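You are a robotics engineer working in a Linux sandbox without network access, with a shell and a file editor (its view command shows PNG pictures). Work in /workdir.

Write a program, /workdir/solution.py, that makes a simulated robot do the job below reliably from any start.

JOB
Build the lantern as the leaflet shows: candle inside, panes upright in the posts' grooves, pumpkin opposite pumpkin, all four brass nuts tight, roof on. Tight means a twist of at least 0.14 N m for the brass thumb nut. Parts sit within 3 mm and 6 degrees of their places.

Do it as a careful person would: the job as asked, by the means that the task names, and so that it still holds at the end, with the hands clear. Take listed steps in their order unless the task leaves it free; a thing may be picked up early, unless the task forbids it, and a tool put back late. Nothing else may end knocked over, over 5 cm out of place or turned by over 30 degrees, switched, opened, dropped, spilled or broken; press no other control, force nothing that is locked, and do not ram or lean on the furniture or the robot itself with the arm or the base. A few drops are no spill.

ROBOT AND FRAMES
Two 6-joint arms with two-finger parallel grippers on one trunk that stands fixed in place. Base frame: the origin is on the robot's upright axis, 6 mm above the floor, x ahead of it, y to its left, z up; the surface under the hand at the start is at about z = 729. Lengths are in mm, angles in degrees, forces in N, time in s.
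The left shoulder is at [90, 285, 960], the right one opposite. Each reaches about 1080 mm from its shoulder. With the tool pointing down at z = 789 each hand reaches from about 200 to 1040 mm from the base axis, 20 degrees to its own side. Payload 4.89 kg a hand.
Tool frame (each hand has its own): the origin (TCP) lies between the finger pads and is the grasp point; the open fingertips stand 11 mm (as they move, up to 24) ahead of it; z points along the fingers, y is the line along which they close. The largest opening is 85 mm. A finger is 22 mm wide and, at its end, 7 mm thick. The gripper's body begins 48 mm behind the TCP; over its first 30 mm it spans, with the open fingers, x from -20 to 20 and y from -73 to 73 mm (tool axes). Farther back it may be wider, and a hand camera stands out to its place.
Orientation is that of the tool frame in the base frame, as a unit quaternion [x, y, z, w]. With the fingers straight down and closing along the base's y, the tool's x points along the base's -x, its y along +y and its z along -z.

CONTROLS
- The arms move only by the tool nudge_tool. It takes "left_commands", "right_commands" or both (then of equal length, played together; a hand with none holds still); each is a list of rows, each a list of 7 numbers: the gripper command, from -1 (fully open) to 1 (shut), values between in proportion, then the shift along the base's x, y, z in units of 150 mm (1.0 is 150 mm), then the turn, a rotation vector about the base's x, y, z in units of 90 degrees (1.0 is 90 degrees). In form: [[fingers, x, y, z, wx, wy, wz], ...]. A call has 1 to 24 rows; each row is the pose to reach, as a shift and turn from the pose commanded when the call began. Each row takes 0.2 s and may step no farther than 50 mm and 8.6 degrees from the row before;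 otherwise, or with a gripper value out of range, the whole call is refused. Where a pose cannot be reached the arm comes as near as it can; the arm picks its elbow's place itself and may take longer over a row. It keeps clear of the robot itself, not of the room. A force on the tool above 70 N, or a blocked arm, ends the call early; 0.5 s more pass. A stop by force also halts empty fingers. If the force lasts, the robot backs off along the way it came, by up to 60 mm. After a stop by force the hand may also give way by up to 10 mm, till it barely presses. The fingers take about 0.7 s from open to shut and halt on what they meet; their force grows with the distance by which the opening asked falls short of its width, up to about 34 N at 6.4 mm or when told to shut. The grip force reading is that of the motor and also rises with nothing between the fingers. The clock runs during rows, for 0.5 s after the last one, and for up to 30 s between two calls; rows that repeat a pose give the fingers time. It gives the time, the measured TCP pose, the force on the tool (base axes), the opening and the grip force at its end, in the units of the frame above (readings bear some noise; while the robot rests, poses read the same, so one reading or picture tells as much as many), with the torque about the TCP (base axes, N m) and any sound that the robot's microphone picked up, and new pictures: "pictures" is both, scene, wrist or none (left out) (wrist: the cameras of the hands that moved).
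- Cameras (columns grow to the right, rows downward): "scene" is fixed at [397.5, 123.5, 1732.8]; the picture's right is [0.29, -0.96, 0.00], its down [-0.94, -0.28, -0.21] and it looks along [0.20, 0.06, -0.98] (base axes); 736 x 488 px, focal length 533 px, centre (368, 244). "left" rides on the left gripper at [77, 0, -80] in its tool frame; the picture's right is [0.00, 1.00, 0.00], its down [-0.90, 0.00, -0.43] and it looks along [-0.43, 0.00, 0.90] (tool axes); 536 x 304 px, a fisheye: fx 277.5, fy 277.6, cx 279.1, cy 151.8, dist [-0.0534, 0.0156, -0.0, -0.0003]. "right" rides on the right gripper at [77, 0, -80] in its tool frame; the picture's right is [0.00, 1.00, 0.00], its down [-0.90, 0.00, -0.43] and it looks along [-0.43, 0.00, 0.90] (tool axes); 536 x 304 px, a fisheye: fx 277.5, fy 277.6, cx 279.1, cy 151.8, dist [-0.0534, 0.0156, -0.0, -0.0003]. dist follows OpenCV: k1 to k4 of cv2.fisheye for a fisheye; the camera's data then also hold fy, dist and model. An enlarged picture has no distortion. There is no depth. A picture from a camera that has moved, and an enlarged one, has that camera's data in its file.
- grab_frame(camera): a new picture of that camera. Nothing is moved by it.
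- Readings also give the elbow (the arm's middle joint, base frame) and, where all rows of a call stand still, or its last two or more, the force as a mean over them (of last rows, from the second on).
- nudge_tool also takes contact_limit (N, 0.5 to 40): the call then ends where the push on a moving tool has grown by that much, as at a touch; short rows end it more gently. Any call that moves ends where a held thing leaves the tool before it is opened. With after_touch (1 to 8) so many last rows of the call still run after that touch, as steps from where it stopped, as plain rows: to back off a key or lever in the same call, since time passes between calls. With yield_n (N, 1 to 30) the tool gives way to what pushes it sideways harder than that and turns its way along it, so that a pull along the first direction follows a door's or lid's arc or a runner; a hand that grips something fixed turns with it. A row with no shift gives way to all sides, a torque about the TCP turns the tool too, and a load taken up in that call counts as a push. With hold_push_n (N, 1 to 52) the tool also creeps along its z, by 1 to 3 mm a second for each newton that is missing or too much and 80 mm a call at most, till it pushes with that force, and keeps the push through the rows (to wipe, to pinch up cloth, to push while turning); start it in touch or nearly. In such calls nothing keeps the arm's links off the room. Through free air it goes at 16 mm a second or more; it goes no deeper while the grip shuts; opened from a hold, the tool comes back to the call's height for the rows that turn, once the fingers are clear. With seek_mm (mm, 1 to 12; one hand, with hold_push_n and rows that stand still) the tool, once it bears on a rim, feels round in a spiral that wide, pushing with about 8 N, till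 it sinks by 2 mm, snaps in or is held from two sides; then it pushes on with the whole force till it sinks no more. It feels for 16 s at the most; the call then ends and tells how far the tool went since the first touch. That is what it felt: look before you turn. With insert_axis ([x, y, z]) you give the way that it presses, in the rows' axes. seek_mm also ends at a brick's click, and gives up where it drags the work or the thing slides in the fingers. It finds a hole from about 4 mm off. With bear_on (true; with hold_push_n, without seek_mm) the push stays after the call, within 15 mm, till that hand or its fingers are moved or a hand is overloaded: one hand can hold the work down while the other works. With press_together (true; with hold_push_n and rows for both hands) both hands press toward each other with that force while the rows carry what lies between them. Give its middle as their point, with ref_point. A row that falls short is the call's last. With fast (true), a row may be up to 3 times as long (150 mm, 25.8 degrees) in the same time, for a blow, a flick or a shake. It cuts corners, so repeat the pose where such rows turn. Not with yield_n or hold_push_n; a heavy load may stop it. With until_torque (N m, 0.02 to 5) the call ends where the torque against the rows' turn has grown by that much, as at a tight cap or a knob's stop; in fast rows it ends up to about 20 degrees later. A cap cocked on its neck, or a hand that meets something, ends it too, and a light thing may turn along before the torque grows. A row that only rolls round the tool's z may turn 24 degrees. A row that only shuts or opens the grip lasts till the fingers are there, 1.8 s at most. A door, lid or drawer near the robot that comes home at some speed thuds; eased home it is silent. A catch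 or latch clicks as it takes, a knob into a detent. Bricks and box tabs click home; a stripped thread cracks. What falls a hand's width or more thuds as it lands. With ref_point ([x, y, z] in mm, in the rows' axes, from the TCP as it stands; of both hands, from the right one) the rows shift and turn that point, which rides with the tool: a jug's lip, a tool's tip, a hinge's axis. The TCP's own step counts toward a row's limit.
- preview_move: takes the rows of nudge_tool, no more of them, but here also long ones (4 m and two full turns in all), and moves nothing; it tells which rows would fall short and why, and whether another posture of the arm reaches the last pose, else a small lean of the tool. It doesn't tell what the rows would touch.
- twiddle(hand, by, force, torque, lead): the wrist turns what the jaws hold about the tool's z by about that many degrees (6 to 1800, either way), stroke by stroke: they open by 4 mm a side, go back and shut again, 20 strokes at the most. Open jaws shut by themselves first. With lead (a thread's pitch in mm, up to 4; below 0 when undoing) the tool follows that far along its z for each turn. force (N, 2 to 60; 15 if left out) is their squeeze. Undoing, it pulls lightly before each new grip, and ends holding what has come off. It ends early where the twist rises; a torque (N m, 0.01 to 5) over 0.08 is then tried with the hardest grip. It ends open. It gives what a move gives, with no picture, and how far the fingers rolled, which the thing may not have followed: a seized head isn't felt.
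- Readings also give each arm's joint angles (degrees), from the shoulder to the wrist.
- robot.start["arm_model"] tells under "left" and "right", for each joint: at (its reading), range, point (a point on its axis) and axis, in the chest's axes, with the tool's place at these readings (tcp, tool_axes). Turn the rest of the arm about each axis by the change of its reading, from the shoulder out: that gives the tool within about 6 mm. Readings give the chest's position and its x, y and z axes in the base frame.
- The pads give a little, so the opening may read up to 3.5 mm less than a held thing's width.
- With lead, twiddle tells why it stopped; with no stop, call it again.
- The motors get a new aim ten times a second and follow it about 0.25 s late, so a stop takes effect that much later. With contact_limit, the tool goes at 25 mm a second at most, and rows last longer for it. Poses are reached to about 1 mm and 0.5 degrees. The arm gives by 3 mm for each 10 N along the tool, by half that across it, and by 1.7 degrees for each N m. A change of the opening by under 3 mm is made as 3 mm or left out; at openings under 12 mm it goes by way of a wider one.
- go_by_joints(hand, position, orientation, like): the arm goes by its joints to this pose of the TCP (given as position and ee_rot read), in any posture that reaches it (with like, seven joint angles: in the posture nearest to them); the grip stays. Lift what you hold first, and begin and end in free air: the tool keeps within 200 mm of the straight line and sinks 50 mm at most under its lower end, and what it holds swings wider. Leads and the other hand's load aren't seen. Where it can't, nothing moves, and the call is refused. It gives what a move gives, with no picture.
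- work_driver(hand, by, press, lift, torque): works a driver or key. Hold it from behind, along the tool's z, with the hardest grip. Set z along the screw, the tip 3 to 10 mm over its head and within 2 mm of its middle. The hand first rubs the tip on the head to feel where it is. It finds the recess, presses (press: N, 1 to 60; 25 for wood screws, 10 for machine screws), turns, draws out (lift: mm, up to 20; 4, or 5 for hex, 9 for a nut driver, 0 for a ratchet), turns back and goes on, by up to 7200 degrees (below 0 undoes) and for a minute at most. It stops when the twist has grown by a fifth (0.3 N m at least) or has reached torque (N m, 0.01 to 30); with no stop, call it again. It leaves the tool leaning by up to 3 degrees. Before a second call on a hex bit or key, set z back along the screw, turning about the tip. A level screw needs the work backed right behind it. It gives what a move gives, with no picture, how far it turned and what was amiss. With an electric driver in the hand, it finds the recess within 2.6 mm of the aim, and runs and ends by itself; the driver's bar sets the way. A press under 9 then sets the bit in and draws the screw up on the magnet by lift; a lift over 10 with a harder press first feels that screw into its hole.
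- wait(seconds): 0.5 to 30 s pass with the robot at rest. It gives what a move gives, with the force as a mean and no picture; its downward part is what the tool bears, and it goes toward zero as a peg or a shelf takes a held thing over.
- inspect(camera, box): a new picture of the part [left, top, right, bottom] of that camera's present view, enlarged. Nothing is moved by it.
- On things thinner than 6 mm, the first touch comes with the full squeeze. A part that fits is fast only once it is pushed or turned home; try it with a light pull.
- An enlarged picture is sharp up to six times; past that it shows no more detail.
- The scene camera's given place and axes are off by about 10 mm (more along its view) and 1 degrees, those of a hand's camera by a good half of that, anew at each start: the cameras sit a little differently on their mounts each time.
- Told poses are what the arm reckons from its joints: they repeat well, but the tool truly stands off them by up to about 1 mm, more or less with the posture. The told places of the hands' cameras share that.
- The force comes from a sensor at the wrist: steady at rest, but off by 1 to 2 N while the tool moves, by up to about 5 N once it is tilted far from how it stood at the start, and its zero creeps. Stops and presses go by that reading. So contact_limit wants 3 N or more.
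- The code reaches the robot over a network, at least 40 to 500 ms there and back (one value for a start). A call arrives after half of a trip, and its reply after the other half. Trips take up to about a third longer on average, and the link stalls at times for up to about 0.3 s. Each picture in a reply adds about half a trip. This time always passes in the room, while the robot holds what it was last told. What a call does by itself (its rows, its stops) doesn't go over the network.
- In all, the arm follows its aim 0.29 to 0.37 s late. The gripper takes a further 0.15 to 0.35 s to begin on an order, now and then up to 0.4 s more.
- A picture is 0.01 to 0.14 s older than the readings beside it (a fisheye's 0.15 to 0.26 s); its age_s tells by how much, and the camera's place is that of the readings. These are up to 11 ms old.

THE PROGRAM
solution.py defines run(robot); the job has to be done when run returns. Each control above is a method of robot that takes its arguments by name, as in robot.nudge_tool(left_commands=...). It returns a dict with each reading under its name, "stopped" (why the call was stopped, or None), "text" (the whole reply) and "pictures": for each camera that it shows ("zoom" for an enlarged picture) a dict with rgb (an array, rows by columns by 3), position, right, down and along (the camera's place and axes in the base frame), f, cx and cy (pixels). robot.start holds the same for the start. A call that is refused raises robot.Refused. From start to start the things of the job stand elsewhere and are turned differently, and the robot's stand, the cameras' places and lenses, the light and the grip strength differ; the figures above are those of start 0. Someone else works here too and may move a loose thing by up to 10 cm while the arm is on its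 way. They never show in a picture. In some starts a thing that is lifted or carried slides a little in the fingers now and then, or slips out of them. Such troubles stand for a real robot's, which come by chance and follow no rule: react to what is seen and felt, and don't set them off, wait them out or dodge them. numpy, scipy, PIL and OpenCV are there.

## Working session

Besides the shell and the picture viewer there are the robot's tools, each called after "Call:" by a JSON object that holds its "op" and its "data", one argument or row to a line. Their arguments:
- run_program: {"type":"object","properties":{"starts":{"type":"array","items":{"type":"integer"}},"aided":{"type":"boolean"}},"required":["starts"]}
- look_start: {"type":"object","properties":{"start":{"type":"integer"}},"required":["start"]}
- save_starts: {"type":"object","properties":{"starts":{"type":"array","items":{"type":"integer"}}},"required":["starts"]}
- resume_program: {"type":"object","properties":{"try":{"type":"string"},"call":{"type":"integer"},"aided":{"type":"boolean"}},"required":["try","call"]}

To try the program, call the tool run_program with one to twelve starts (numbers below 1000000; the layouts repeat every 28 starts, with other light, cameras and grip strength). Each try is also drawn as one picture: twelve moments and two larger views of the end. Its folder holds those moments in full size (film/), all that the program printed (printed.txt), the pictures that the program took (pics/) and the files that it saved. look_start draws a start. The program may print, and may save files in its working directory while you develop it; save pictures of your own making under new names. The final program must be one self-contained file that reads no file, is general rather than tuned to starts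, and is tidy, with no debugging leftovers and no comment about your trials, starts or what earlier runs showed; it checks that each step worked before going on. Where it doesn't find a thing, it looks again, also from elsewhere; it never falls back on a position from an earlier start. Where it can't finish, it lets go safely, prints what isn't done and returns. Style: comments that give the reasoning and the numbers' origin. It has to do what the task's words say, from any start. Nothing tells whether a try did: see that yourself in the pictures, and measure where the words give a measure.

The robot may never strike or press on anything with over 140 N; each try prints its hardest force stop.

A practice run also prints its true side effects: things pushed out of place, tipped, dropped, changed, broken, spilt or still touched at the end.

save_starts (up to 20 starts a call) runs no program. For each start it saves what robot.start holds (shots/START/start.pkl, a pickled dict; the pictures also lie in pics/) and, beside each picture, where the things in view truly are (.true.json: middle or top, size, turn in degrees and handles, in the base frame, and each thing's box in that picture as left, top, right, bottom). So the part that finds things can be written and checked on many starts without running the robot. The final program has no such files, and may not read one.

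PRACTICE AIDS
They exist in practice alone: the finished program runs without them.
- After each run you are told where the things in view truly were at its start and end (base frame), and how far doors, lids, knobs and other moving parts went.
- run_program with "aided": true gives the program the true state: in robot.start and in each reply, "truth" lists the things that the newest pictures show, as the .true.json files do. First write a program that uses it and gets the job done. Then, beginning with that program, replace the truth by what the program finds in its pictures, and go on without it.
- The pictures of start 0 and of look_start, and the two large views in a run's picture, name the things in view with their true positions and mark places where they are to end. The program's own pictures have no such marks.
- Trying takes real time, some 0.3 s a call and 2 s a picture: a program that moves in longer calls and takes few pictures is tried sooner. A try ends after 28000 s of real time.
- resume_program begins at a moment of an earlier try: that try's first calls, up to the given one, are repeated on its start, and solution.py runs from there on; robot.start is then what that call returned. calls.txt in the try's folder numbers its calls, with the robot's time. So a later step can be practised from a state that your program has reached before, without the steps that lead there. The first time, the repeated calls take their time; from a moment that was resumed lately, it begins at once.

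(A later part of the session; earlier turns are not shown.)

```bash
cd /workdir && sed -n 520,1100p solution.py
```

```text
    def surroundings(self):
        """The usual brightness round each pixel, over about 20 degrees of the view."""
        levels = (100 * self.hsv[..., 2]).clip(0, 255).astype(np.uint8)
        return cv2.medianBlur(levels, min(int(self.picture["f"] / 6), 127) * 2 + 1) / np.float32(100)

    def coloured(self, colour):
        if colour == "print":
            return (self.hsv[..., 2] < 0.86 * self.surroundings).astype(np.float32)
        low, high = np.transpose(COLOURS[colour])
        burnt = self.picture["rgb"][..., :1] > 250  # with the red clipped, the hue reads yellower
        mask = np.all((self.hsv >= low) & (self.hsv <= high + burnt * [12, 0, 0]), axis=2)
        if colour == "cream":  # in bright light it loses its hue, but outshines the table round it
            mask |= (self.hsv[..., 1] < 0.2) & (self.hsv[..., 2] > 1.1 * np.maximum(self.surroundings, 1.0))
        return mask.astype(np.float32)

    def covered_by(self, things):
        """1 within the outlines of these things, else 0."""
        mask = np.zeros(self.picture["rgb"].shape[:2], np.float32)
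        for thing in things:
            for solid in thing.shape.solids[:7 if thing.shape.name == "hand" else None]:  # the rest is behind the camera
                outline = self.pixels(apply(thing.place, solid.corners)).clip(-2000, 2000)
                cv2.fillConvexPoly(mask, cv2.convexHull(outline.astype(np.int32)), 1.0)
        return mask

    def unblocked(self):
        """1 where the picture shows the room, 0 on the fingers, their load and the black border."""
        mask = (1 - self.covered_by([self.gripper, *self.held])) * (self.picture["rgb"].max(axis=2) > 6)
        return cv2.erode(mask, np.ones((15, 15)))

    def lab(self):
        lab = cv2.cvtColor(self.picture["rgb"].astype(np.float32) / 255, cv2.COLOR_RGB2Lab)
        return cv2.GaussianBlur(lab, (0, 0), 0.9)

    def grain(self):
        """The slope that noise alone gives; most of any picture is plain surface."""
        return max(0.12, float(np.median(norm(self.lab[::3, 2:] - self.lab[::3, :-2], axis=2))) / 2)

    def edge_maps(self):
        """For each direction, from 0 to 255, how clearly an edge runs across it."""
        down, right = np.gradient(self.lab, axis=(0, 1))
        xx, xy, yy = (cv2.blur((a * b).sum(axis=2), (3, 3))
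                      for a, b in ((right, right), (right, down), (down, down)))
        slope = np.sqrt(np.maximum(xx + yy, 1e-9))
        clear = np.maximum(slope - 2 * self.grain, 0)
        clear /= clear + 1.5
        maps = []
        for angle in np.arange(EDGE_DIRECTIONS) * 2 * np.pi / EDGE_DIRECTIONS:
            agreement = ((xx - yy) * np.cos(angle) + 2 * xy * np.sin(angle)) / slope ** 2
            maps.append((255 * clear * np.maximum(agreement, 0) ** 3).round().astype(np.uint8))
        return maps

    def visible_edges(self, thing, blockers=()):
        """The thing's edge points and tangents (in its own frame) that this picture shows."""
        eye = self.camera[:3, 3]
        points, tangents = thing.shape.edges(apply(inv(thing.place), eye))
        placed = apply(thing.place, points)
        shown = self.inside(self.pixels(placed))
        for blocker in (thing, self.gripper, *blockers):
            shown &= ~blocker.hides(placed, eye)
        return points[shown], tangents[shown]

    def outline(self, place, points, tangents):
        """Pixels of edge points, and the edges' normals there."""
        pixels = self.pixels(apply(place, points))
        along = self.pixels(apply(place, points + 0.1 * tangents)) - pixels
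        return pixels, along[:, ::-1] * [-1, 1] / (norm(along, axis=1, keepdims=True) + 1e-9)

    def nearest_edges(self, pixels, normals, reach):
        """Offsets along the normals to the likeliest edge within reach, and trust from 0 to 1."""
        offsets = np.arange(-reach - 2, reach + 3)
        across = pixels[:, None] + offsets[:, None] * normals[:, None]
        along = (normals[:, ::-1] * [-1, 1])[:, None]
        profile = sum(sample(self.lab, across + shift * along) for shift in (-2, 0, 2)) / 3
        slope = norm(profile[:, 2:] - profile[:, :-2], axis=2) / 2
        before, at, after = slope[:, :-2], slope[:, 1:-1], slope[:, 2:]
        peaks = at * ((at >= before) & (at > after))
        peak = (np.sqrt(peaks) * np.exp(-0.7 * (offsets[2:-2] / reach) ** 2)).argmax(axis=1)
        index = np.arange(len(pixels)), peak
        bend = np.minimum(before[index] - 2 * at[index] + after[index], -1e-6)
        found = peak - reach + np.clip(0.5 * (before[index] - after[index]) / bend, -0.5, 0.5)
        return found, np.clip((peaks[index] - 2 * self.grain) / 1.5, 0, 1)


# ---------------------------------------------------------------- measuring

# How far a thing may be from where it is expected: x, y, z, then turns about them.
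ON_TABLE = (8, 8, 0.2, 0.05, 0.05, 10)
LEANING = (8, 8, 0.5, 1.5, 1.5, 10)
ASKEW = (5, 5, 5, 8, 8, 8)
ARM_ERROR = (0.7, 0.7, 0.7, 0.3, 0.3, 0.3)  # between pictures from different places
# A held part, in the pads' axes: as gripped, once it has slid, once it has been knocked, and its foot.
AS_GRIPPED = (1.5, 0.05, 0.3, 0.3, 1, 0.02)
SLID = (0.05, 3, 0.3, 0.3, 1, 0.02)
KNOCKED = (3, 3, 0.3, 0.3, 1, 5)
FOOT_ASIDE = (0.7, 0.02, 0.3, 0.02, 0.02, 0.02)
MOUNT_DOUBT = (6, 6, 10, 0.6, 0.6, 0.6)  # a hand's camera on its mount


def fit(views, thing, doubt, blockers=(), frame=None):
    """Moves a thing till its edges lie on those in the pictures.

    doubt holds the standard deviations of its place, in the axes of frame (else upright
    axes at its middle). Gives the share of the edges that were met, and the new place.
    """
    sights = [(view, *view.visible_edges(thing, blockers)) for view in views]
    sights = [sight for sight in sights if len(sight[1]) >= 10]
    if not sights:
        return 0.0, thing.place
    frame = pose(*thing.middle) if frame is None else frame
    in_frame, stiffness, state = inv(frame) @ thing.place, np.power(doubt, -2.0), np.zeros(6)

    def place(at):
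        return frame @ twist(at) @ in_frame

    def measure(reach, view, points, tangents):
        pixels, normals = view.outline(place(state), points, tangents)
        nudged = np.array([view.pixels(apply(place(state + 0.01 * step), points)) for step in np.eye(6)])
        return (*view.nearest_edges(pixels, normals, reach), ((nudged - pixels) * normals).sum(axis=2).T / 0.01)

    for reach in (7, 5, 3, 3):  # pixels
        offsets, trust, slopes = map(np.concatenate, zip(*(measure(reach, *sight) for sight in sights)))
        change = np.zeros(6)
        for tolerance in np.geomspace(reach / 2, reach / 6, 6):
            # Neighbouring points share their errors, hence the weight of only a half each.
            weights = 0.5 * trust / (1 + ((offsets - slopes @ change) / tolerance) ** 2)
            change = np.linalg.solve(slopes.T * weights @ slopes + np.diag(stiffness),
                                     slopes.T * weights @ offsets - state * stiffness)
        state += change
    met = (trust > 0.1) * np.exp(-((offsets - slopes @ change) / 1.5) ** 2)
    return float(met.mean()), place(state)


def search(view, thing, span, turns, blockers=(), frame=None, count=5):
    """Likely places of a thing that may have slid by span along the x and y of frame
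    (else of the table) and turned about its z by one of turns. Best first."""
    frame = pose(*thing.middle) if frame is None else frame
    scale = view.scale(thing.middle)
    step = max(4 / scale, span / 16)
    blur = np.ones((int(step * scale) // 2 * 2 + 1,) * 2)  # no edge may fall between two steps
    maps = np.array([cv2.blur(cv2.dilate(layer, blur), (3, 3)) for layer in view.edge_maps])
    maps[:, [0, -1]] = maps[:, :, [0, -1]] = 0
    line = np.arange(-round(span / step), round(span / step) + 1) * step
    shifts = np.array(list(itertools.product(line, line, [0.0])))
    found = []
    for angle in turns:
        place = frame @ turn(z=angle) @ inv(frame) @ thing.place
        points, tangents = view.visible_edges(Thing(thing.shape, place), blockers)
        if len(points) < 10:
            continue
        pixels, normals = view.outline(place, points, tangents)
        direction = np.round(np.arctan2(normals[:, 1], normals[:, 0]) / np.pi * EDGE_DIRECTIONS).astype(int)
        drift = [view.pixels(apply(place, points) + frame[:3, axis]) - pixels for axis in (0, 1)]
        moved = (pixels + 0.5 + np.tensordot(shifts[:, :2], drift, 1)).astype(int)
        moved = moved.clip(0, np.array(maps.shape[:0:-1]) - 1)
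        scores = maps[direction % EDGE_DIRECTIONS, moved[..., 1], moved[..., 0]].mean(axis=1)
        found.append((scores.max(), pose(*frame[:3, :3] @ shifts[scores.argmax()]) @ place))
    places = []
    for _, place in sorted(found, key=lambda entry: -entry[0]):
        if all(abs(apply(place - other, thing.shape.corners)).max() > 2.5 for other in places):
            places.append(place)
    return places[:count]


def search_askew(views, thing, blockers, tries=4):
    """Places near the thing's, in any attitude, where its outline covers its colour in all views."""
    shape, gains = thing.shape, []
    for view in views:
        paint = ndimage.binary_fill_holes(view.coloured(shape.colour))
        alike = view.covered_by(other for other in blockers if other.shape.colour == shape.colour)
        hidden = view.covered_by(other for other in blockers if other.shape is not RACK)
        gain = np.where(paint, 1 - alike, 0.7 * hidden - 1) / view.scale(thing.middle) ** 2
        gains.append(cv2.GaussianBlur(gain.astype(np.float32), (0, 0), view.scale(thing.middle)))
    faces = np.concatenate([solid.triangles for solid in shape.solids]) - shape.middle
    shares = (np.array([(i, j, 5 - i - j) for i in range(6) for j in range(6 - i)]) + 1 / 3) / 6

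    def loss(states):
        turns = Rotation.from_rotvec(states[3:].T, degrees=True).as_matrix()
        placed = np.einsum("nij,fcj->nfci", turns, faces) + (thing.middle + states[:3].T)[:, None, None]
        total = 0.0
        for view, gain in zip(views, gains):
            corners = view.pixels(placed)
            areas = abs(np.linalg.det(corners[:, :, 1:] - corners[:, :, :1]))
            gained = sample(gain, (shares @ corners).reshape(len(placed), -1, 2))
            total -= (areas * gained.reshape(*areas.shape, -1).mean(axis=2)).sum(axis=1)
        return total

    bounds = [(-45, 45)] * 3 + [(-180, 180)] * 3
    results = [optimize.differential_evolution(loss, bounds, maxiter=150, popsize=25, recombination=0.9, seed=seed,
                                               polish=False, updating="deferred", vectorized=True) for seed in range(tries)]
    return [pose(*thing.middle) @ twist(result.x) @ pose(*-shape.middle) for result in results]


def recognise(view, thing, span, turns, doubt, blockers=(), frame=None):
    """The best fit among the likely places of a thing."""
    places = [thing.place, *search(view, thing, span, turns, blockers, frame)]
    for _ in range(2):  # once more from the best place, where other edges may show
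        quality, place = best(fit([view], Thing(thing.shape, place), doubt, blockers, frame) for place in places)
        places = [place]
    return quality, place


def pad_axes(tool):
    """Axes between the pads: x level, y as nearly downward as it can be, z the line of closing."""
    across = np.cross(tool[:3, 1], UP) / norm(tool[:2, 1])
    axes = tool @ pose(z=12)
    axes[:3, :3] = np.c_[across, np.cross(tool[:3, 1], across), tool[:3, 1]]
    return axes


def fit_load(view, shifts, doubt, blockers=()):
    """The best fit of the held part, from each of these shifts between the pads."""
    (part,), pads = view.held, pad_axes(view.tool)
    starts = (Thing(part.shape, pads @ pose(*shift) @ inv(pads) @ part.place) for shift in shifts)
    return best(fit([view], start, doubt, blockers, pads) for start in starts)


def fit_slide(view, blockers=()):
    return fit_load(view, [(0, slide) for slide in np.arange(-3, 28, 1.5)], SLID, blockers)


def match_grooves(view, place):
    """Turns a post's place so that its grooves lie where its nearer end shows two notches."""
    end = POST_HEIGHT * (apply(inv(place), view.camera[:3, 3])[2] > 0)
    within = [(6.2, 0), (6.2, 1.2), (6.2, -1.2), (7, 1.5), (8.6, 1.5), (7, -1.5), (8.6, -1.5)]
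    beside = [(4.1, 0), (4.1, 1.2), (4.1, -1.2), (7, 4.0), (8.6, 4.0), (7, -4.0), (8.6, -4.0)]
    pairs = np.array([at_height(within, end), at_height(beside, end)])
    colours = np.array([sample(view.lab, view.pixels(apply(place @ quarter, pairs))) for quarter in QUARTERS])
    contrast = norm(colours[:, 0] - colours[:, 1], axis=2).mean(axis=1)
    return place @ QUARTERS[np.minimum(contrast, np.roll(contrast, -1)).argmax()]


def match_motif(views, pane):
    """Turns a pane's place so that its picture is the right way up: the pumpkin is broad below
    the pane's middle, the leaf above it. If neither is to be seen, the higher end is the top."""
    view = max(views, key=lambda view: abs(apply(inv(pane.place), view.camera[:3, 3])[1]))
    spots = np.array([[(x, 0, 25.5 if pane.shape is PUMPKIN else 55.0) for x in (-8, -6, 6, 8)]])
    places = [pane.place, pane.place @ pose(z=PANE_HEIGHT) @ turn(y=180)]
    paint = view.coloured(pane.shape.colour)
    return min(places, key=lambda place: sample(paint, view.pixels(apply(place, spots))).mean() - 0.4 * place[2, 2])


def solve_mount(views, places, thing):
    """The camera's error on its mount and the place of a thing of known tilt, such that the
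    places that the views gave for that thing, each by itself, agree."""
    points = thing.shape.corners[::max(1, len(thing.shape.corners) // 16)]
    seen = [view.pixels(apply(place, points)) for view, place in zip(views, places)]

    def moved(change):
        return pose(*thing.middle) @ pose(*change) @ pose(*-thing.middle) @ thing.place

    def misfit(state):
        placed = apply(moved(state[6:]), points)
        offsets = [(view.pixels(placed, view.told @ twist(state[:6])) - pixels) / view.scale(placed[0])
                   for view, pixels in zip(views, seen)]
        return np.r_[np.ravel(offsets) / 0.5, state[:6] / MOUNT_DOUBT]

    state = optimize.least_squares(misfit, np.zeros(10), loss="soft_l1").x
    return twist(state[:6]), moved(state[6:])


def all_turns(shape, period=None):
    """Turns in steps that move the shape's rim by about 1 mm."""
    period = shape.period if period is None else period
    step = np.clip(np.degrees(1.2 / norm(shape.corners[:, :2], axis=1).max()), 1.5, 5)
    return np.arange(-period / 2, period / 2, step) if period else [0.0]


def colour_share(views, thing, blockers=()):
    """How much of the thing's visible surface has the colour that it should have."""
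    points, painted, seen = thing.skin, 0.0, 1
    for view in views:
< truncated lines 278-303 >
...self.views, images):
            pixels = view.pixels(points)
            nearness = (300 / norm(points - view.camera[:3, 3], axis=2)).clip(0, 1) ** 3
            weight = nearness * view.inside(pixels) * sample(view.unblocked * (1 - view.covered_by(screens)), pixels)
            votes, total = votes + weight * sample(image, pixels), total + weight
        return (votes / total).astype(np.float32)

    def layer(self, colour, height):
        if (colour, height) not in self.layers:
            points = np.dstack([self.grid, np.full(self.grid.shape[:2], self.table + height)])
            images = [view.coloured(colour) for view in self.views]
            self.layers[colour, height] = self.agreement(images, points, self.screens)
        return self.layers[colour, height]

    def surplus(self, colour, site, known):
        """Where, in the space over a site, there is most of a colour that the known things
        don't account for: (share, point)."""
        alike = [thing for thing in known if thing.shape.colour == colour]
        images = [view.coloured(colour) * cv2.erode(1 - view.covered_by(alike), np.ones((5, 5))) for view in self.views]
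        points = apply(site.place, np.moveaxis(np.mgrid[-80:81:4, -80:81:4, 20:150:4], 0, -1))
        shares = self.agreement(images, points.reshape(len(points), -1, 3)).reshape(points.shape[:3])
        shares = ndimage.gaussian_filter(shares, 1.2)
        return shares.max(), points.reshape(-1, 3)[shares.argmax()]

    def match(self, thing, colour, height):
        """For each cell, how well that colour fills the thing's section at that height, and only that."""
        half = int(norm(thing.corners[:, :2], axis=1).max() / self.CELL) + 6
        cells = self.CELL * (np.moveaxis(np.indices((2 * half + 1,) * 2), 0, -1) - half)
        within = thing.distance(np.dstack([cells, np.full(cells.shape[:2], height)])) < 0.5
        outside = ndimage.distance_transform_edt(~within) * self.CELL
        around = (outside > 7) & (outside < 18)
        return cv2.filter2D(self.layer(colour, height), -1, within / within.sum() - around / around.sum())

    def candidates(self, shape, rest, sections, yaws):
        """Where the shape, resting that way, explains the (colour, height) sections: (score, place)."""
        scores = [np.mean([self.match(Thing(shape, pose(yaw=yaw) @ rest), *section) for section in sections], axis=0)
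                  for yaw in yaws]
        top, which = np.max(scores, axis=0), np.argmax(scores, axis=0)
        peaks = np.argwhere((top == ndimage.maximum_filter(top, 13)) & (top > 0.15))
        return [(float(top[i, j]), pose(*self.grid[i, j], self.table, yaws[which[i, j]]) @ rest) for i, j in peaks]

    def filled(self):
        """Points over the table where all pictures show something colourful."""
        return np.vstack([at_height(self.grid[self.layer("vivid", height) > 0.85][::3], self.table + height)
                          for height in range(10, 120, 15)])

    def bare_spots(self):
        """Points of the table, 20 mm apart, each with its distance from what is not bare table."""
        room = ndimage.distance_transform_edt(self.layer("grey", 0) > 0.5) * self.CELL
        return zip(self.grid[::5, ::5].reshape(-1, 2), room[::5, ::5].ravel())


# ---------------------------------------------------------------- arms

FINGERS_DOWN = turn(y=180)
WIDE_OPEN = 85.0
TOUCH = 4.0  # N; the force reads up to 2 N off while the arm moves
ROW_MM, ROW_DEGREES, ROLL_DEGREES, MAX_ROWS = 45.0, 7.4, 22.6, 24  # just within nudge_tool's limits


def tool_pose(position, yaw, lean=(0, 0, 0)):
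    """Fingers down, turned by yaw (0: camera toward the robot), then leant over."""
    return twist([*position, *lean]) @ pose(yaw=yaw) @ FINGERS_DOWN


class Hand:
    """One arm with its gripper and camera."""

    # Link lengths as robot.start["arm_model"] gives them: upper arm, forearm, sideways
    # offset of the wrist, first to second wrist joint, wrist to TCP.
    UPPER, FORE, OFFSET, WRIST, TOOL = 425.0, 392.0, 134.0, 100.0, 242.0
    GIRTH = 62.0           # how far a wrist joint's housing reaches from its centre
    STRAIGHT_DOWN = 875.0  # how far the hand gets without leaning, as high as parts are carried

    def __init__(self, robot, side, facing, corner):
        self.robot, self.side, self.facing, self.corner = robot, side, facing, corner
        self.outward = 1 if side == "left" else -1
        self.reading = start = robot.start
        first_joints = np.array(start["arm_model"][side]["point"][0]) * [(1, 1, 1), (1, -1, 1)]
        self.shoulder, self.other_shoulder = apply(facing, start["chest position"] + first_joints @ start["chest axes"])
        self.aim = self.tool
        self.opening = min(self.width, WIDE_OPEN)
        self.lens = start["pictures"][side]
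        self.first_mount = inv(self.tool) @ self.told_camera(self.lens)
        self.mount_samples = [np.zeros(6)]
        self.mount = self.first_mount  # the camera in the tool frame, as told
        self.mount_error = np.eye(4)   # where it truly sits, seen from there
        self.calibrated = False
        self.load = None               # the shape in the fingers
        self.grip = None               # its place in the tool frame
        self.grasp = None              # how it was meant to be held
        self.source = None             # where it can be put back

    # -- readings

    @property
    def tool(self):
        place = pose(*self.reading[self.side + "_position"])
        place[:3, :3] = Rotation.from_quat(self.reading[self.side + "_ee_rot"]).as_matrix()
        return self.facing @ place

    @property
    def width(self):
        return self.reading[self.side + "_width"]

    @property
    def torque(self):
        return np.array(self.reading[self.side + "_ft_torque"])

    def told_camera(self, picture):
        place = pose(*picture["position"])
        place[:3, :3] = Rotation.from_matrix(np.c_[picture["right"], picture["down"], picture["along"]]).as_matrix()
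        return self.facing @ place

    # -- reach

    def stretch(self, point):
        return norm((point - self.shoulder)[:2])

    def heading(self, wrist):
        """Direction of the arm's plane, which passes beside the wrist."""
        x, y = (wrist - self.shoulder)[:2]
        aside = np.arcsin(min(1.0, self.OFFSET / self.stretch(wrist)))
        return np.degrees(np.arctan2(y, x) + self.outward * aside)

    def posture(self, place):
        """The centres of the elbow and of the three wrist joints, and the roll joint's angle."""
        along = place[:3, 2]
        third = place[:3, 3] - self.TOOL * along
        across = pose(yaw=self.heading(third))[:3, 1]
        axis = np.cross(along, across)
        axis /= max(norm(axis), 1e-6)
        second = third - self.WRIST * axis
        offset = self.outward * self.OFFSET * across
        span = second + offset - self.shoulder
        cosine = (self.UPPER ** 2 + span @ span - self.FORE ** 2) / (2 * self.UPPER * norm(span))
        upper_arm = Rotation.from_rotvec(-np.arccos(min(cosine, 1)) * across).apply(self.UPPER * span / norm(span))
        roll = np.arctan2(np.cross(axis, place[:3, 0]) @ along, -axis @ place[:3, 0])
        return np.array([self.shoulder - offset + upper_arm, second + offset, second, third]), np.degrees(roll)

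    def reaches(self, place, spare=0.0, opening=WIDE_OPEN):
        """The elbow must stay bent, by under 159 degrees, and the roll under its 175. Hand and wrist keep
        off the trunk, other arm, leaflet and walls, and the elbow out of the room behind, which no camera sees."""
        (elbow, *wrist), roll = self.posture(place)
        body = Thing(gripper_shape(round(opening)), place)
        return (230 + spare < norm(wrist[0] - self.shoulder) < self.UPPER + self.FORE - 8 - spare and abs(roll) < 165
                and body.corners[:, 0].min() > 185 and wrist[2][0] > 290 and elbow[0] > -140
                and norm((wrist[1] - self.other_shoulder)[:2]) > 335
                and self.corner.distance(wrist).min() > self.GIRTH + spare
                and self.corner.distance(body.skin[::2]).min() > spare)

    def clearance(self, place, opening, points):
        """The least distance between these points and the hand or wrist at that place."""
        wrist = self.posture(place)[0][1:]
        near = points[norm(points - apply(place, -70 * UP), axis=1) < 150]
        return min(Thing(gripper_shape(round(opening)), place).distance(near).min(initial=np.inf),
                   norm(points[::8, None] - wrist, axis=2).min(initial=np.inf) - self.GIRTH)

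    def nearest_station(self, place, least=0.0):
        """That pose, drawn toward the middle of the arm's range, by that share at least, till it is in reach."""
        middle = self.shoulder[:2] * [1, 0.6] + [480, 0]
        for share in np.arange(least, 1, 0.02):
            station = pose(*share * (middle - place[:2, 3])) @ place
            if self.reaches(station, spare=20):
                break
        return station

    def coordinates(self, place):
        """Position, yaw and lean, with the yaw counted the way that the roll joint can go."""
        axis = np.cross(-UP, place[:3, 2])
        lean = axis / max(norm(axis), 1e-9) * np.degrees(np.arctan2(norm(axis), -place[2, 2]))
        yaw = yaw_of(turn(*-lean) @ place @ inv(FINGERS_DOWN))
        heading = self.heading(place[:3, 3] - self.TOOL * place[:3, 2])
        return np.r_[place[:3, 3], heading + wrap(yaw - heading), lean]

    # -- moving

    def path(self, start, end, step=ROW_MM, step_degrees=ROW_DEGREES):
        first, last = self.coordinates(start), self.coordinates(end)
        change = last - first
        rows = int(np.ceil(max(norm(change[:3]) / step, norm(change[3:]) / step_degrees) - 1e-6))
        stations = (first + change * row / rows for row in range(1, rows + 1))
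        return [tool_pose(at[:3], at[3], at[4:]) for at in stations]

    def play(self, places, **options):
        """Runs through these poses, one a row. Gives the reason if it was stopped."""
        for first in range(0, len(places), MAX_ROWS):
            start, batch = self.aim, places[first:first + MAX_ROWS]
            fingers = 1 - 2 * self.opening / WIDE_OPEN
            rows, previous = [], np.zeros(3)
            for place in batch:
                turned = untwist(place @ inv(start))[3:]
                if norm(turned - previous) > 180:  # past half a turn, keep counting the same way round
                    turned *= 1 - 360 / norm(turned)
                motion = apply(inv(self.facing), [(place - start)[:3, 3] / 150, turned / 90])
                rows.append([fingers, *motion.ravel().tolist()])
                previous = turned
            try:
                self.reading = self.robot.nudge_tool(**{self.side + "_commands": rows}, **options)
            except self.robot.Refused as refusal:
                raise Setback(f"a move was refused: {refusal}") from None
            self.aim = batch[-1]
            off = untwist(inv(self.aim) @ self.tool)
            if self.reading["stopped"] or norm(off[:3]) > 8 or norm(off[3:]) > 4:
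                self.aim = self.halted_on([start, *batch])
                return self.reading["stopped"] or "the arm fell short"
        return None

    def halted_on(self, places):
        """After a stop, the robot aims at that point of the rows' line which the tool has got to."""
        line, here = np.array([self.coordinates(place) for place in places]), self.coordinates(self.tool)
        steps = np.diff(line, axis=0)
        shares = ((here - line[:-1]) * steps).sum(axis=1) / ((steps ** 2).sum(axis=1) + 1e-9)
        at = min(line[:-1] + shares.clip(0, 1)[:, None] * steps, key=lambda point: norm(point - here))
        return tool_pose(at[:3], at[3], at[4:]) if norm(at - here) < 2 else self.tool

    def go(self, *places, step=ROW_MM, step_degrees=ROW_DEGREES, rest=0):
        """Moves through free air; rest rows at the end let the arm come to a stand."""
        rows = []
        for start, end in zip((self.aim, *places), places):
            rows += self.path(start, end, step, step_degrees)
        stopped = self.play(rows + rest * [places[-1]])
        if stopped:
            raise Setback(f"the {self.side} hand did not arrive: {stopped}")

    def feel(self, place):
        """Moves slowly; tells whether it touched something on the way."""
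        return bool(self.play(self.path(self.aim, place, step=10), contact_limit=TOUCH))

    def settle(self, target, point, tolerance=0.35):
        """Brings a point of the tool onto its aim.

        The arm lands up to 1 mm and half a degree off, but reads where it is. It leaves out or
        overdoes moves as small as that, so each correction goes by a short detour.
        """
        self.go(target, step=15, rest=1)
        pivot = pose(*apply(target, point))
        for _ in range(3):
            miss = untwist(inv(pivot) @ self.tool @ inv(target) @ pivot)
            askew = norm(miss[3:]) > tolerance
            if norm(miss[:2]) < tolerance and not askew:
                break
            miss[3:] *= askew
            self.aim = pivot @ twist(0.65 * miss) @ inv(pivot) @ self.aim  # the rest is the reading's noise
            wiggle = pose(*point / 2) @ turn(x=1.2 * askew, z=1.2 * askew) @ pose(*-point / 2)
            self.go(raised(target, 1.5) @ wiggle, target, rest=1)

    def set_fingers(self, opening):
        self.opening = opening
        self.play(3 * [self.aim])  # the gripper may begin up to 0.75 s late

    # -- looking

    def view(self, picture):
        # Both readings are rounded; their mean relation is good to a few hundredths.
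        self.mount_samples.append(untwist(inv(self.tool @ self.first_mount) @ self.told_camera(picture)))
        self.mount = self.first_mount @ twist(np.median(self.mount_samples, axis=0))
        return View(picture, self)

    def wide_view(self):
        return self.view(self.robot.grab_frame(camera=self.side)["pictures"][self.side])

    def close_view(self, points, margin=8.0):
        """An enlarged picture of these points, with a margin in mm round them."""
        local = apply(inv(self.tool @ self.mount @ self.mount_error), points)
        pixels = fisheye_pixels(self.lens, local)
        scale = self.lens["f"] / norm(local, axis=1).mean()
        # At least 80 mm across: any closer, the bevels on the edges show as edges of their own.
        extra = max(margin * scale, (80 * scale - np.ptp(pixels, axis=0).max()) / 2)
        size = np.array(self.lens["rgb"].shape[1::-1])
        low = np.clip(pixels.min(axis=0) - extra, 0, size - 40)
        high = np.clip(pixels.max(axis=0) + extra, low + 40, size)
        box = [int(side) for side in (*low, *high)]
        return self.view(self.robot.inspect(camera=self.side, box=box)["pictures"]["zoom"])


# ---------------------------------------------------------------- the kit

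# The leaflet's steps, each with its parts' seats on the base.
```

```bash
cd /workdir && sed -n 1100,1560p solution.py
```

```text
# The leaflet's steps, each with its parts' seats on the base.
STEPS = {
    CANDLE: [pose(z=DECK)],
    POST: [quarter @ pose(*RODS[2], SOCKET_FLOOR) for quarter in QUARTERS],
    PUMPKIN: [quarter @ pose(0, RODS[2, 1], DECK) for quarter in QUARTERS[0::2]],
    LEAF: [quarter @ pose(0, RODS[2, 1], DECK) for quarter in QUARTERS[1::2]],
    FRAME: [pose(z=POST_TOP)],
    NUT: [quarter @ pose(*RODS[2], FRAME_TOP) for quarter in QUARTERS],
    ROOF: [pose(z=FRAME_TOP - SPIGOT)],
}

# The heights over its seat at which a part meets an edge on its way in.
CATCHES = {
    CANDLE: [RING_TOP - DECK],
    POST: [edge - SOCKET_FLOOR for edge in (ROD_TOP, SHANK_TOP, DECK)],
    **{pane: [POST_TOP - DECK] for pane in PANES},
    FRAME: [edge - POST_TOP for edge in (ROD_TOP, SHANK_TOP)],
    NUT: [ROD_TOP - FRAME_TOP],
    ROOF: [SPIGOT],
}

PITCH = 0.8         # M5
THREAD_START = 4.8  # a nut drops over the rod's tip and meets the thread this far over its seat
TIGHT = 0.14        # N m, as the job asks


def tipped(shape, tilt, spin=0):
    """The shape turned by spin and then tipped toward x, touching the table, its middle over the origin."""
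    place = turn(y=tilt) @ turn(z=spin)
    return pose(*-apply(place, shape.middle)[:2], -apply(place, shape.corners)[:, 2].min()) @ place


NUT_FACETS = [*itertools.product((58, 88, 128, 145), (0, 22.5)), (180, 0)]  # tilt and spin

# The ways in which a thing can rest: as it is laid out, and once it has fallen. Those that
# wide pictures can tell apart come with the colours of their sections at some heights.
RESTS = {
    BASE: [(pose(), [("walnut", 15)])],
    RACK: [(pose(), [("pine", 18), ("vivid", 18)])],
    CANDLE: [(pose(), [("cream", 36), ("amber", 51)]), (tipped(CANDLE, 90), [("cream", 28)])],
    POST: [(pose(), [("pine", 45), ("pine", 80)]), (tipped(POST, 90), [("pine", 14)]), (tipped(POST, 90, 180), [])],
    **{pane: [(pose(z=RACK_FLOOR), [(pane.colour, 82)]), (tipped(pane, 90, 90), [(pane.colour, 3)]), (pose(), [])]
       for pane in PANES},
    FRAME: [(pose(), [("walnut", 7)])],
    NUT: [(pose(), [("brass", 10)])] + [(tipped(NUT, *way), []) for way in NUT_FACETS],
    ROOF: [(pose(), [("black", 7.5)])],
}


class Grasp:
    """A place of the tool in a part's frame.

    With the part in that attitude, the pads close on a point of it and reach depth below that;
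    the hand faces yaw, stands so far aside, and leans about the line along which they close.
    """

    def __init__(self, attitude, width, point, depth, yaw, lean, aside=0, risk=0):
        self.width, self.opening = width, width + 11.0
        dip = 11.0 * abs(np.sin(np.radians(lean)))  # of a leaning pad's lower corner
        tips = pose(*apply(attitude, point) + (dip - depth) * UP, yaw) @ pose(x=aside) @ turn(y=180 + lean)
        self.place = inv(attitude) @ tips @ pose(z=-fingertip(width))
        self.cover = -apply(inv(tips) @ attitude, point)[2]  # how far the fingertips reach past the point
        self.straight = lean == 0 and tilt_of(attitude) == 0
        self.risk = risk + max(0, 6 - depth) / 2


STEEP = (-45, 45, -54, 54)  # leans for what is out of reach otherwise


def standing_grasps(width, points, depths, yaws):
    return [Grasp(pose(), width, *way, lean, risk=10 * (lean in STEEP))
            for *way, lean in itertools.product(points, depths, yaws, (0, -15, 15, -30, 30, *STEEP))]


BAR = (FRAME_WIDTH + FRAME_WINDOW) / 4
GRASPS = {
    BASE: standing_grasps(46.0, [(0, 0, RING_TOP)], [4.2], range(0, 360, 90)),  # by its ring, between the rods
    CANDLE: standing_grasps(38.0, [(0, 0, 25)], [9], range(0, 360, 15)),
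    POST: standing_grasps(20.0, [(0, 0, 74)], [16], range(0, 360, 90)),
    **{pane: standing_grasps(PANE_THICKNESS, [(0, 0, 74)], [18, 3, -5], (0, 180)) for pane in PANES},
    # The frame is wider than the jaws open, so one finger goes into its window.
    FRAME: (standing_grasps(29.5, [(0, -BAR, 10), (0, BAR, 10)], [8.2], (0, 180))
            + standing_grasps(29.5, [(-BAR, 0, 10), (BAR, 0, 10)], [8.2], (90, 270))),
    NUT: standing_grasps(19.6, [(0, 0, 9.5)], [6], range(0, 360, 45)),
    ROOF: standing_grasps(17.0, [(0, 0, 33.5)], [9], range(0, 360, 15)),
}
FINGERTIPS = Grasp(pose(), 0, (0, 0, 0), 0, 0, 0)


class Fallen:
    """How a part that has fallen over is gripped across its axis and stood up.

    sides are the spins that bring two faces between the pads, stations the places on its axis,
    stands the tilts at which it may be let go. One grip turns it by a right angle at the most,
    but a squat part tips onto its foot by itself. One that is nearly a ball can also be taken askew.
    """

    def __init__(self, width, sides, stations, depths, stands, ball=False):
        self.width, self.sides, self.depths, self.stands, self.ball = width, sides, depths, stands, ball
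        self.points = [station * UP for station in stations]

    def spin(self, thing):
        return min(self.sides, key=lambda spin: (thing.place @ turn(z=-spin))[2, 0])

    def grasps(self, thing):
        attitude = turn(y=tilt_of(thing.place)) @ turn(z=self.spin(thing))
        leans = (0, -20, 20, -35, 35, *STEEP)
        across = [Grasp(attitude, self.width, *way) for way in itertools.product(self.points, self.depths, (0, 180), leans)]
        askew = [Grasp(attitude, self.width + 1.4, self.points[0], self.depths[0], *way, risk=6)
                 for way in itertools.product(range(0, 360 * self.ball, 30), leans, (-9, -3, 3, 9))]
        return across + [grasp for grasp in askew if grasp.cover > 2.5]  # else it squirts out


FALLEN = {
    CANDLE: Fallen(38.0, range(0, 360, 2), [25], [13], (0, 12)),
    POST: Fallen(20.0, range(0, 360, 90), [29, 61], [8.5], (0, 180)),  # it is the same either way up
    **{pane: Fallen(PANE_WIDTH, (90, 270), [13, 73], [12, 1.7], (0,)) for pane in PANES},  # by its edges
    NUT: Fallen(19.6, range(0, 360, 2), [9.3], [8, 6], (0, 18), ball=True),
    ROOF: Fallen(60.0, range(0, 360, 90), [7.5], [6], (0, 35)),
}


def equivalents(shape, place):
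    return [place @ turn(z=angle) for angle in range(0, 360, shape.period or 15)]


def fit_rests(view, thing, table, span, doubt, blockers):
    """A part's fits, as (quality, place), for those ways of resting that suit the height of its hint."""
    shape, fits = thing.shape, []
    rests = [Thing(shape, pose(*thing.middle[:2], table) @ rest) for rest, _ in RESTS[shape]]
    misfits = np.array([abs(rest.middle[2] - thing.middle[2]) for rest in rests])
    for rest in itertools.compress(rests, misfits < misfits.min() + 4.5):
        quality, place = recognise(view, rest, span, all_turns(shape, None if rest.upright else 360), doubt, blockers)
        fits.append((quality, tilted_like(rest.place, place)))
    return fits


def fit_anyhow(views, thing, table, blockers):
    """The best fit of a part that may as well lean on something as rest on the table."""
    span = max(14, 0.7 * thing.shape.middle[2])  # the hint for a long part is vague along it
    rested = [place for view in views for _, place in fit_rests(view, thing, table, span, ON_TABLE, blockers)]
    fits = []
    for places, doubt, bonus in ((rested, ON_TABLE, 0.06), (rested + search_askew(views, thing, blockers), ASKEW, 0)):
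        for guess in (Thing(thing.shape, place) for place in places):
            for _ in range(3):
                _, guess.place = fit(views, guess, doubt, blockers)
            if guess.corners[:, 2].min() > table - 4 and colour_share(views, guess, blockers) > 0.35:
                quality = np.mean([fit([view], guess, ARM_ERROR, blockers)[0] for view in views])
                fits.append((quality + bonus, guess.place))
    return best([(0.0, thing.place), *fits])


# ---------------------------------------------------------------- the job

# Heights over the table.
SWEEP = 285.0   # the TCP for wide pictures; the leaflet leans back out of its way
LOOK = 220.0    # the TCP for a first close picture
CRUISE = 180.0  # the TCP of an empty hand: its tips clear the finished lantern
CARRY = 155.0   # the foot of a part that is carried over things: 20 over the nuts
LOW = 45.0      # that of one that is carried between them: 20 over the rack, and a little more
# Places on the table are reckoned from the middle of the leaflet's foot.
SWEEP_ROWS = (-380.0, -220.0, -60.0)  # each picture shows some 300 mm of the table's depth
SWEEP_WIDTH = 540.0
NEXT_TABLE = -410.0  # about there, within 80 mm, begins someone else's kit

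MAX_LEAN = 56.0  # any more, and the wrist comes down to the table


class Hunch:
    """Odds on how far beside its measured place an opening truly is, as the tries tell them."""

    PLAY = 0.55
    OFFSETS = np.moveaxis(np.mgrid[-30:31, -30:31], 0, -1) / 10

    def __init__(self, middle, doubt):
        self.odds = (1 + (norm(self.OFFSETS - middle, axis=2) / doubt) ** 2 / 3) ** -3

    def caught_at(self, offset):
        self.odds *= 1 - 0.9 * np.exp(-(norm(self.OFFSETS - offset, axis=2) / self.PLAY) ** 4)

    def dragged_at(self, offset, drag):
        """Where a part pulls the lantern along, its play has run out: the opening lies back from there."""
        self.odds *= 1.1 - np.tanh(4 * (self.OFFSETS - offset) @ drag)

    def best_try(self):
        chances = ndimage.gaussian_filter(self.odds, 4.0)  # the play and the arm's scatter together
        return self.OFFSETS.reshape(-1, 2)[chances.argmax()]


class Job:
    def __init__(self, robot):
        self.table = 735.0   # the stated height, till the camera has measured it
        # The robot may stand side-on to the table, which the scene camera looks at. Then only
        # the nearer arm works; else the left one builds, and the right one hands things over.
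        scene = robot.start["pictures"]["scene"]
        spot = scene["position"] + np.array(scene["along"]) * (self.table - scene["position"][2]) / scene["along"][2]
        facing = turn(z=-90 * np.sign(spot[1]) * (abs(spot[1]) > 2 * spot[0]))
        self.corner = Thing(CORNER, pose())
        left, right = (Hand(robot, side, facing, self.corner) for side in ("left", "right"))
        self.hands = [hand for hand in (left, right) if hand.shoulder[0] > 0]
        self.builder, self.hand = self.hands[0], self.hands[-1]
        # Till the leaflet is seen, it is taken to stand between the hands, short of their full stretch.
        between = max(left.tool[1, 3] - SWEEP_WIDTH / 2, right.tool[1, 3] + 180)
        self.corner.place = pose(max(800, apply(facing, spot)[0]), between, self.table)
        self.lantern = Thing(BASE, pose())  # the base with all that is built on it
        self.built = [(BASE, pose())]       # each shape with its seat
        self.chart = None    # the last sweep
        self.loose = []      # what it suggests is on the table, likeliest first
        self.rack = None     # of the panes
        self.foreign = np.zeros((0, 3))  # points on the nearest things of that other kit
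        self.tried = []      # the hand's places for grasps that came to nothing
        self.open_seats = {shape: list(seats) for shape, seats in STEPS.items()}
        self.setbacks = 0    # since the last part went in
        self.faults = []

    # -- getting about

    def over(self, place, height):
        return raised(place, self.table + height - place[2, 3])

    def aloft(self, thing):
        """The thing's place, raised to the height at which it is carried."""
        return raised(thing.place, self.table + CARRY - thing.corners[:, 2].min())

    def from_leaflet(self, points):
        return apply(inv(self.corner.place), points)

    def travel(self, place, rest=1):
        """Up, across and down; parts may lie beside the leaflet, so the way leads round its front."""
        hand = self.hand
        ends = [self.over(end, max(CRUISE, end[2, 3] - self.table)) for end in (hand.aim, place)]
        detour = [pose(*-self.corner.place[:2, 0] * max(0, self.from_leaflet(end[:3, 3])[0] + 20)) @ end for end in ends]
        hand.go(ends[0], *detour, ends[1], place, step=30 if hand.load else ROW_MM, rest=rest)

    def park(self):
        """Out to the hand's own side, where the other arm can pass."""
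        aside = 30 if self.hand is self.builder else -180
        self.travel(self.over(tool_pose(self.hand.shoulder + [300, aside, 0], 0), SWEEP + 80), rest=0)

    def use(self, hand):
        if hand is not self.hand:
            self.park()
            self.hand = hand

    def hand_for(self, point):
        """The hand that reaches straight down there, else the nearer one, which will have to lean."""
        for hand in self.hands:
            if hand.reaches(self.over(tool_pose(point, 0), LOOK)):
                return hand
        return min(self.hands, key=lambda hand: hand.stretch(point))

    def parts(self):
        return [Thing(shape, self.lantern.place @ seat) for shape, seat in self.built]

    def around(self, thing, radius=250):
        """What may hide it or be in the way; a false hint in its very place does neither."""
        return [other for other in self.loose + self.parts()
                if other is not thing and norm(other.middle - thing.middle) < radius
                and other.distance(thing.middle) > 0 and thing.distance(other.middle) > 0]

    # -- finding things

    def station(self, point, yaw=0):
        """The hand's place for a picture from there. Where no hand gets, it leans out with its camera ahead."""
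        hand, heading = self.hand, self.hand.heading(point)
        if any(other.stretch(point) < Hand.STRAIGHT_DOWN + 50 for other in self.hands):
            return hand.nearest_station(tool_pose(point, max(yaw, heading - 155)))
        return hand.nearest_station(tool_pose(point, heading - 155, -35 * pose(yaw=heading)[:3, 1]))

    def sweep(self, attempt=0, screens=()):
        """Wide pictures from a grid over the table. Later attempts look from behind, or shift the grid."""
        hand, views = self.hand, []
        ahead, aside, yaw = [(0, 0, 0), (0, 0, -180), (-60, -120, 0)][attempt % 3]
        columns = np.linspace(SWEEP_WIDTH / 2, -SWEEP_WIDTH / 2, 4 + attempt % 2)
        for x in SWEEP_ROWS:
            for y in columns:
                self.travel(self.station(apply(self.corner.place, (x + ahead, y + aside, SWEEP)), yaw), rest=2)
                views.append(hand.wide_view())
            columns = columns[::-1]
        self.chart = TableMap(views, self.table, screens)

    def find_leaflet(self):
        score, place = best([(0.0, None), *self.chart.candidates(LEAFLET, pose(), [("print", 37), ("print", 101)],
                                                                 np.arange(-25, 26))])
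        if score > 0.45:  # one column off, it would match by about 0.35
            self.corner.place = place
        return score > 0.45

    def credit(self, thing):
        """How far a hint may be trusted, from 0 to 1. The leaflet pictures all parts, and the
        rack looks like lying posts between its panes."""
        alike = [self.lantern] * (thing.shape is not BASE) + [self.rack] * (thing.shape is POST)
        if self.corner.distance(thing.corners).min() < -14 or any(other and other.covers(thing) for other in alike):
            return 0.0
        astray = max(0, NEXT_TABLE - self.from_leaflet(thing.middle)[1])
        return (1.0 if thing.upright else 0.8) / (1 + astray / 60)

    def hints(self, shape):
        """Places where the last sweep shows the shape's colours, likeliest first."""
        found = [(score * self.credit(Thing(shape, place)), Thing(shape, place))
                 for rest, sections in RESTS[shape] if sections
                 for score, place in self.chart.candidates(shape, rest, sections, np.arange(0, 180, 7.5))]
        hints = []
        for score, thing in sorted(found, key=lambda entry: -entry[0]):
            if score > 0.1 and not any(thing.overlaps(other) for other in hints):
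                hints.append(thing)
        return hints

    def strays(self, shape):
        """Hints for a part that has fallen onto the lantern or the rack."""
        known = self.parts() + [thing for thing in self.loose if thing.upright]
        found = [self.chart.surplus(shape.colour, site, known) for site in (self.lantern, self.rack) if site]
        return [Thing(shape, pose(*point - shape.middle)) for share, point in found if share > 0.3]

    def take_stock(self):
        self.loose = self.hints(RACK)[:1]
        self.rack = next(iter(self.loose), None)
        for shape, seats in self.open_seats.items():
            self.loose += self.hints(shape)[:len(seats) - (self.hand.load is shape)]
        points = self.chart.filled()
        own = [norm((points - thing.middle)[:, :2], axis=1) < thing.radius + 15 for thing in (*self.loose, self.lantern)]
        self.foreign = points[~np.any(own, axis=0) & (abs(self.from_leaflet(points)[:, 1] - NEXT_TABLE + 50) < 120)]

    def survey(self, attempt=0):
        self.use(self.builder)
        self.sweep(attempt, screens=self.parts()[1:])
        self.take_stock()

    def look_at(self, thing, offset=(-40, 0, 0)):
        x, y, _ = thing.middle + offset
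        self.travel(self.station(np.array([x, y, self.table + (SWEEP if self.hand.load else LOOK)])))

    def find_lantern(self):
        """Of its four quarter turns, which look alike, the one nearest to its last is taken."""
        shape, yaw = self.lantern.shape, yaw_of(self.lantern.place)
        doubt = ON_TABLE if self.hand.calibrated else (8, 8, 15, 1, 1, 5)
        for attempt in range(3):
            self.sweep(attempt)
            self.find_leaflet()
            for hint in self.hints(BASE)[:4]:
                thing = Thing(shape, pose(*hint.place[:3, 3], yaw))
                self.look_at(thing)
                view = self.hand.close_view(thing.corners, 30)
                heights = (0,) if self.hand.calibrated else (-14, 0, 14)
                quality, place = best(recognise(view, Thing(shape, raised(thing.place, height)), 28,
                                                all_turns(shape), doubt, view.held) for height in heights)
                if quality > (0.55 if shape is BASE else 0.45):
                    self.lantern.place = tilted_like(pose(), place)
                    return
        raise Setback("the lantern's base is not to be seen")

    def calibrate(self, thing):
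        """Finds how the camera sits on the hand, from pictures of one thing taken from all round.

        Turning the hand tells the camera's sideways place, leaning it the camera's height, and
        changing the distance and stepping aside tell its direction.
        """
        hand, views, places = self.hand, [], []
        stations = [(280, 0, 0, 0), (250, -70, 0, 0), (300, -130, 0, 0), (330, -60, 25, 0), (300, 0, 0, 120),
                    (420, 0, 0, 0), (300, 0, -15, 0), (330, 0, 30, 0), (300, 0, 0, -120), (330, 60, 25, 0),
                    (300, 130, 0, 0), (250, 70, 0, 0), (220, 0, 0, 0)]
        for distance, yaw, lean, aside in stations:
            tool = turn(z=yaw) @ turn(y=-lean) @ FINGERS_DOWN
            tool[:3, 3] = thing.place[:3, 3] + BASE.middle - apply(tool @ hand.mount, [-aside, 0, distance])
            if not hand.reaches(tool, spare=15):
                continue
            hand.go(tool, rest=2)
            view = hand.close_view(thing.corners, 20)
            quality, place = recognise(view, thing, 20, [0], (8, 8, 15, 1, 1, 0.5))
            if quality > 0.5:
                views.append(View(view.picture, hand))  # without its bulky edge maps
                places.append(place)
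                thing.place = tilted_like(thing.place, place)
        if len(views) < 6:
            raise Setback(f"the {thing.shape.name} was lost from sight while the camera was calibrated")
        hand.mount_error, thing.place = solve_mount(views, places, thing)
        hand.calibrated = True

    def prepare(self):
        self.use(self.builder)
        self.find_lantern()
        self.calibrate(self.lantern)
        self.table = self.lantern.place[2, 3]
        self.sweep()
        self.find_leaflet()
        self.take_stock()
        if not self.prepared():
            self.loose.append(self.lantern)
            self.fetch(self.lantern)
            self.lantern = self.loose[0]
            self.survey()

    def prepared(self):
        """Whether the parts are seen, and the base is so near that the hand comes straight down on every rod."""
        return self.loose and self.builder.stretch(self.lantern.middle) < Hand.STRAIGHT_DOWN - 60

    def confirm(self, thing):
        """Looks closely whether a hint is that part, and measures where and how it rests."""
        self.use(self.hand_for(thing.middle))
        hand, shape, blockers = self.hand, thing.shape, self.around(thing)
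        span, doubt = (14, ON_TABLE) if hand.calibrated else (26, (8, 8, 15, 1, 1, 5))
        self.look_at(thing)
        views = [hand.close_view(thing.corners, span + 6)]
        quality, place = best(fit_rests(views[0], thing, self.table, span, doubt, blockers))
        share = colour_share(views, Thing(shape, place), blockers)
        if not hand.calibrated:
            if quality < 0.5 or share < 0.35:
                return False
            thing.place = place
            self.calibrate(thing)
            return self.confirm(thing)
        # One picture won't do for a doubtful fit, nor tell the ends of a fallen nut apart.
        doubtful = quality < 0.72 or share < 0.35
        if doubtful or self.setbacks > 1 or (shape is NUT and tilt_of(place) > 3):
            if views[0].coloured(shape.colour).mean() < 0.015:  # a part fills 3 % of the picture at least
                return False
            for offset in ((-20, 110, 0), (80, 0, 0), (-20, -110, 0)):
                self.look_at(thing, offset)
                views.append(hand.close_view(thing.corners, 28))
            quality, place = fit_anyhow(views, thing, self.table, blockers)
            if quality < (0.58 if doubtful else 0.5):
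                return False
        thing.place = place
        if self.lantern.distance([thing.middle, *thing.skin]).min() < -5:  # that is one of the built parts
            return False
        if shape in (POST, FRAME) and tilt_of(place) > 100:  # these are the same either way up
            thing.place = place @ pose(*2 * shape.middle, 90) @ turn(x=180)
        if shape is POST and thing.upright:
            thing.place = match_grooves(views[0], thing.place)
        if shape in PANES and not thing.upright:
            thing.place = match_motif(views, thing)
        return True

    def failures(self, thing):
        return sum(thing.distance(apply(place, 15 * UP)) < 10 for place in self.tried)

    def find(self, shape):
        def ease(thing):  # one close neighbour leaves a way to grip it, two may not
            gaps = sorted([norm(other.middle - thing.middle) for other in self.around(thing)] + [70, 70])
            return min(70, gaps[1]) + 50 * thing.upright - 60 * self.failures(thing)

        known = sorted((thing for thing in self.loose if thing.shape is shape), key=ease, reverse=True)
        guesses = known[:1]  # if that is gone, it may be in the way elsewhere, which calls for a new survey
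        if self.setbacks:
            guesses = self.strays(shape) + known + self.hints(shape)[len(known):][:min(self.setbacks, 4)]
        for thing in sorted(guesses, key=lambda guess: self.failures(guess) // 2):
            confirmed = self.confirm(thing)
            self.loose = [thing] * confirmed + [other for other in self.loose if other is not thing]
            if confirmed:
                return thing
        raise Setback(f"the {shape.name} is not where it was looked for")

    def measure_lantern(self, *newcomers):
        """It stands loose on the table, and gives way to every part that goes in."""
        view = self.hand.close_view(self.lantern.corners)
        blockers, doubt = [*self.loose, *view.held, *newcomers], (4, 4, 0.02, 0.005, 0.005, 3)
        for span, turns in ((4, [0]), (20, np.arange(-21, 22, 1.5))):
            quality, place = recognise(view, self.lantern, span, turns, doubt, blockers)
            if quality > 0.42:
                self.lantern.place = place
                return view
```

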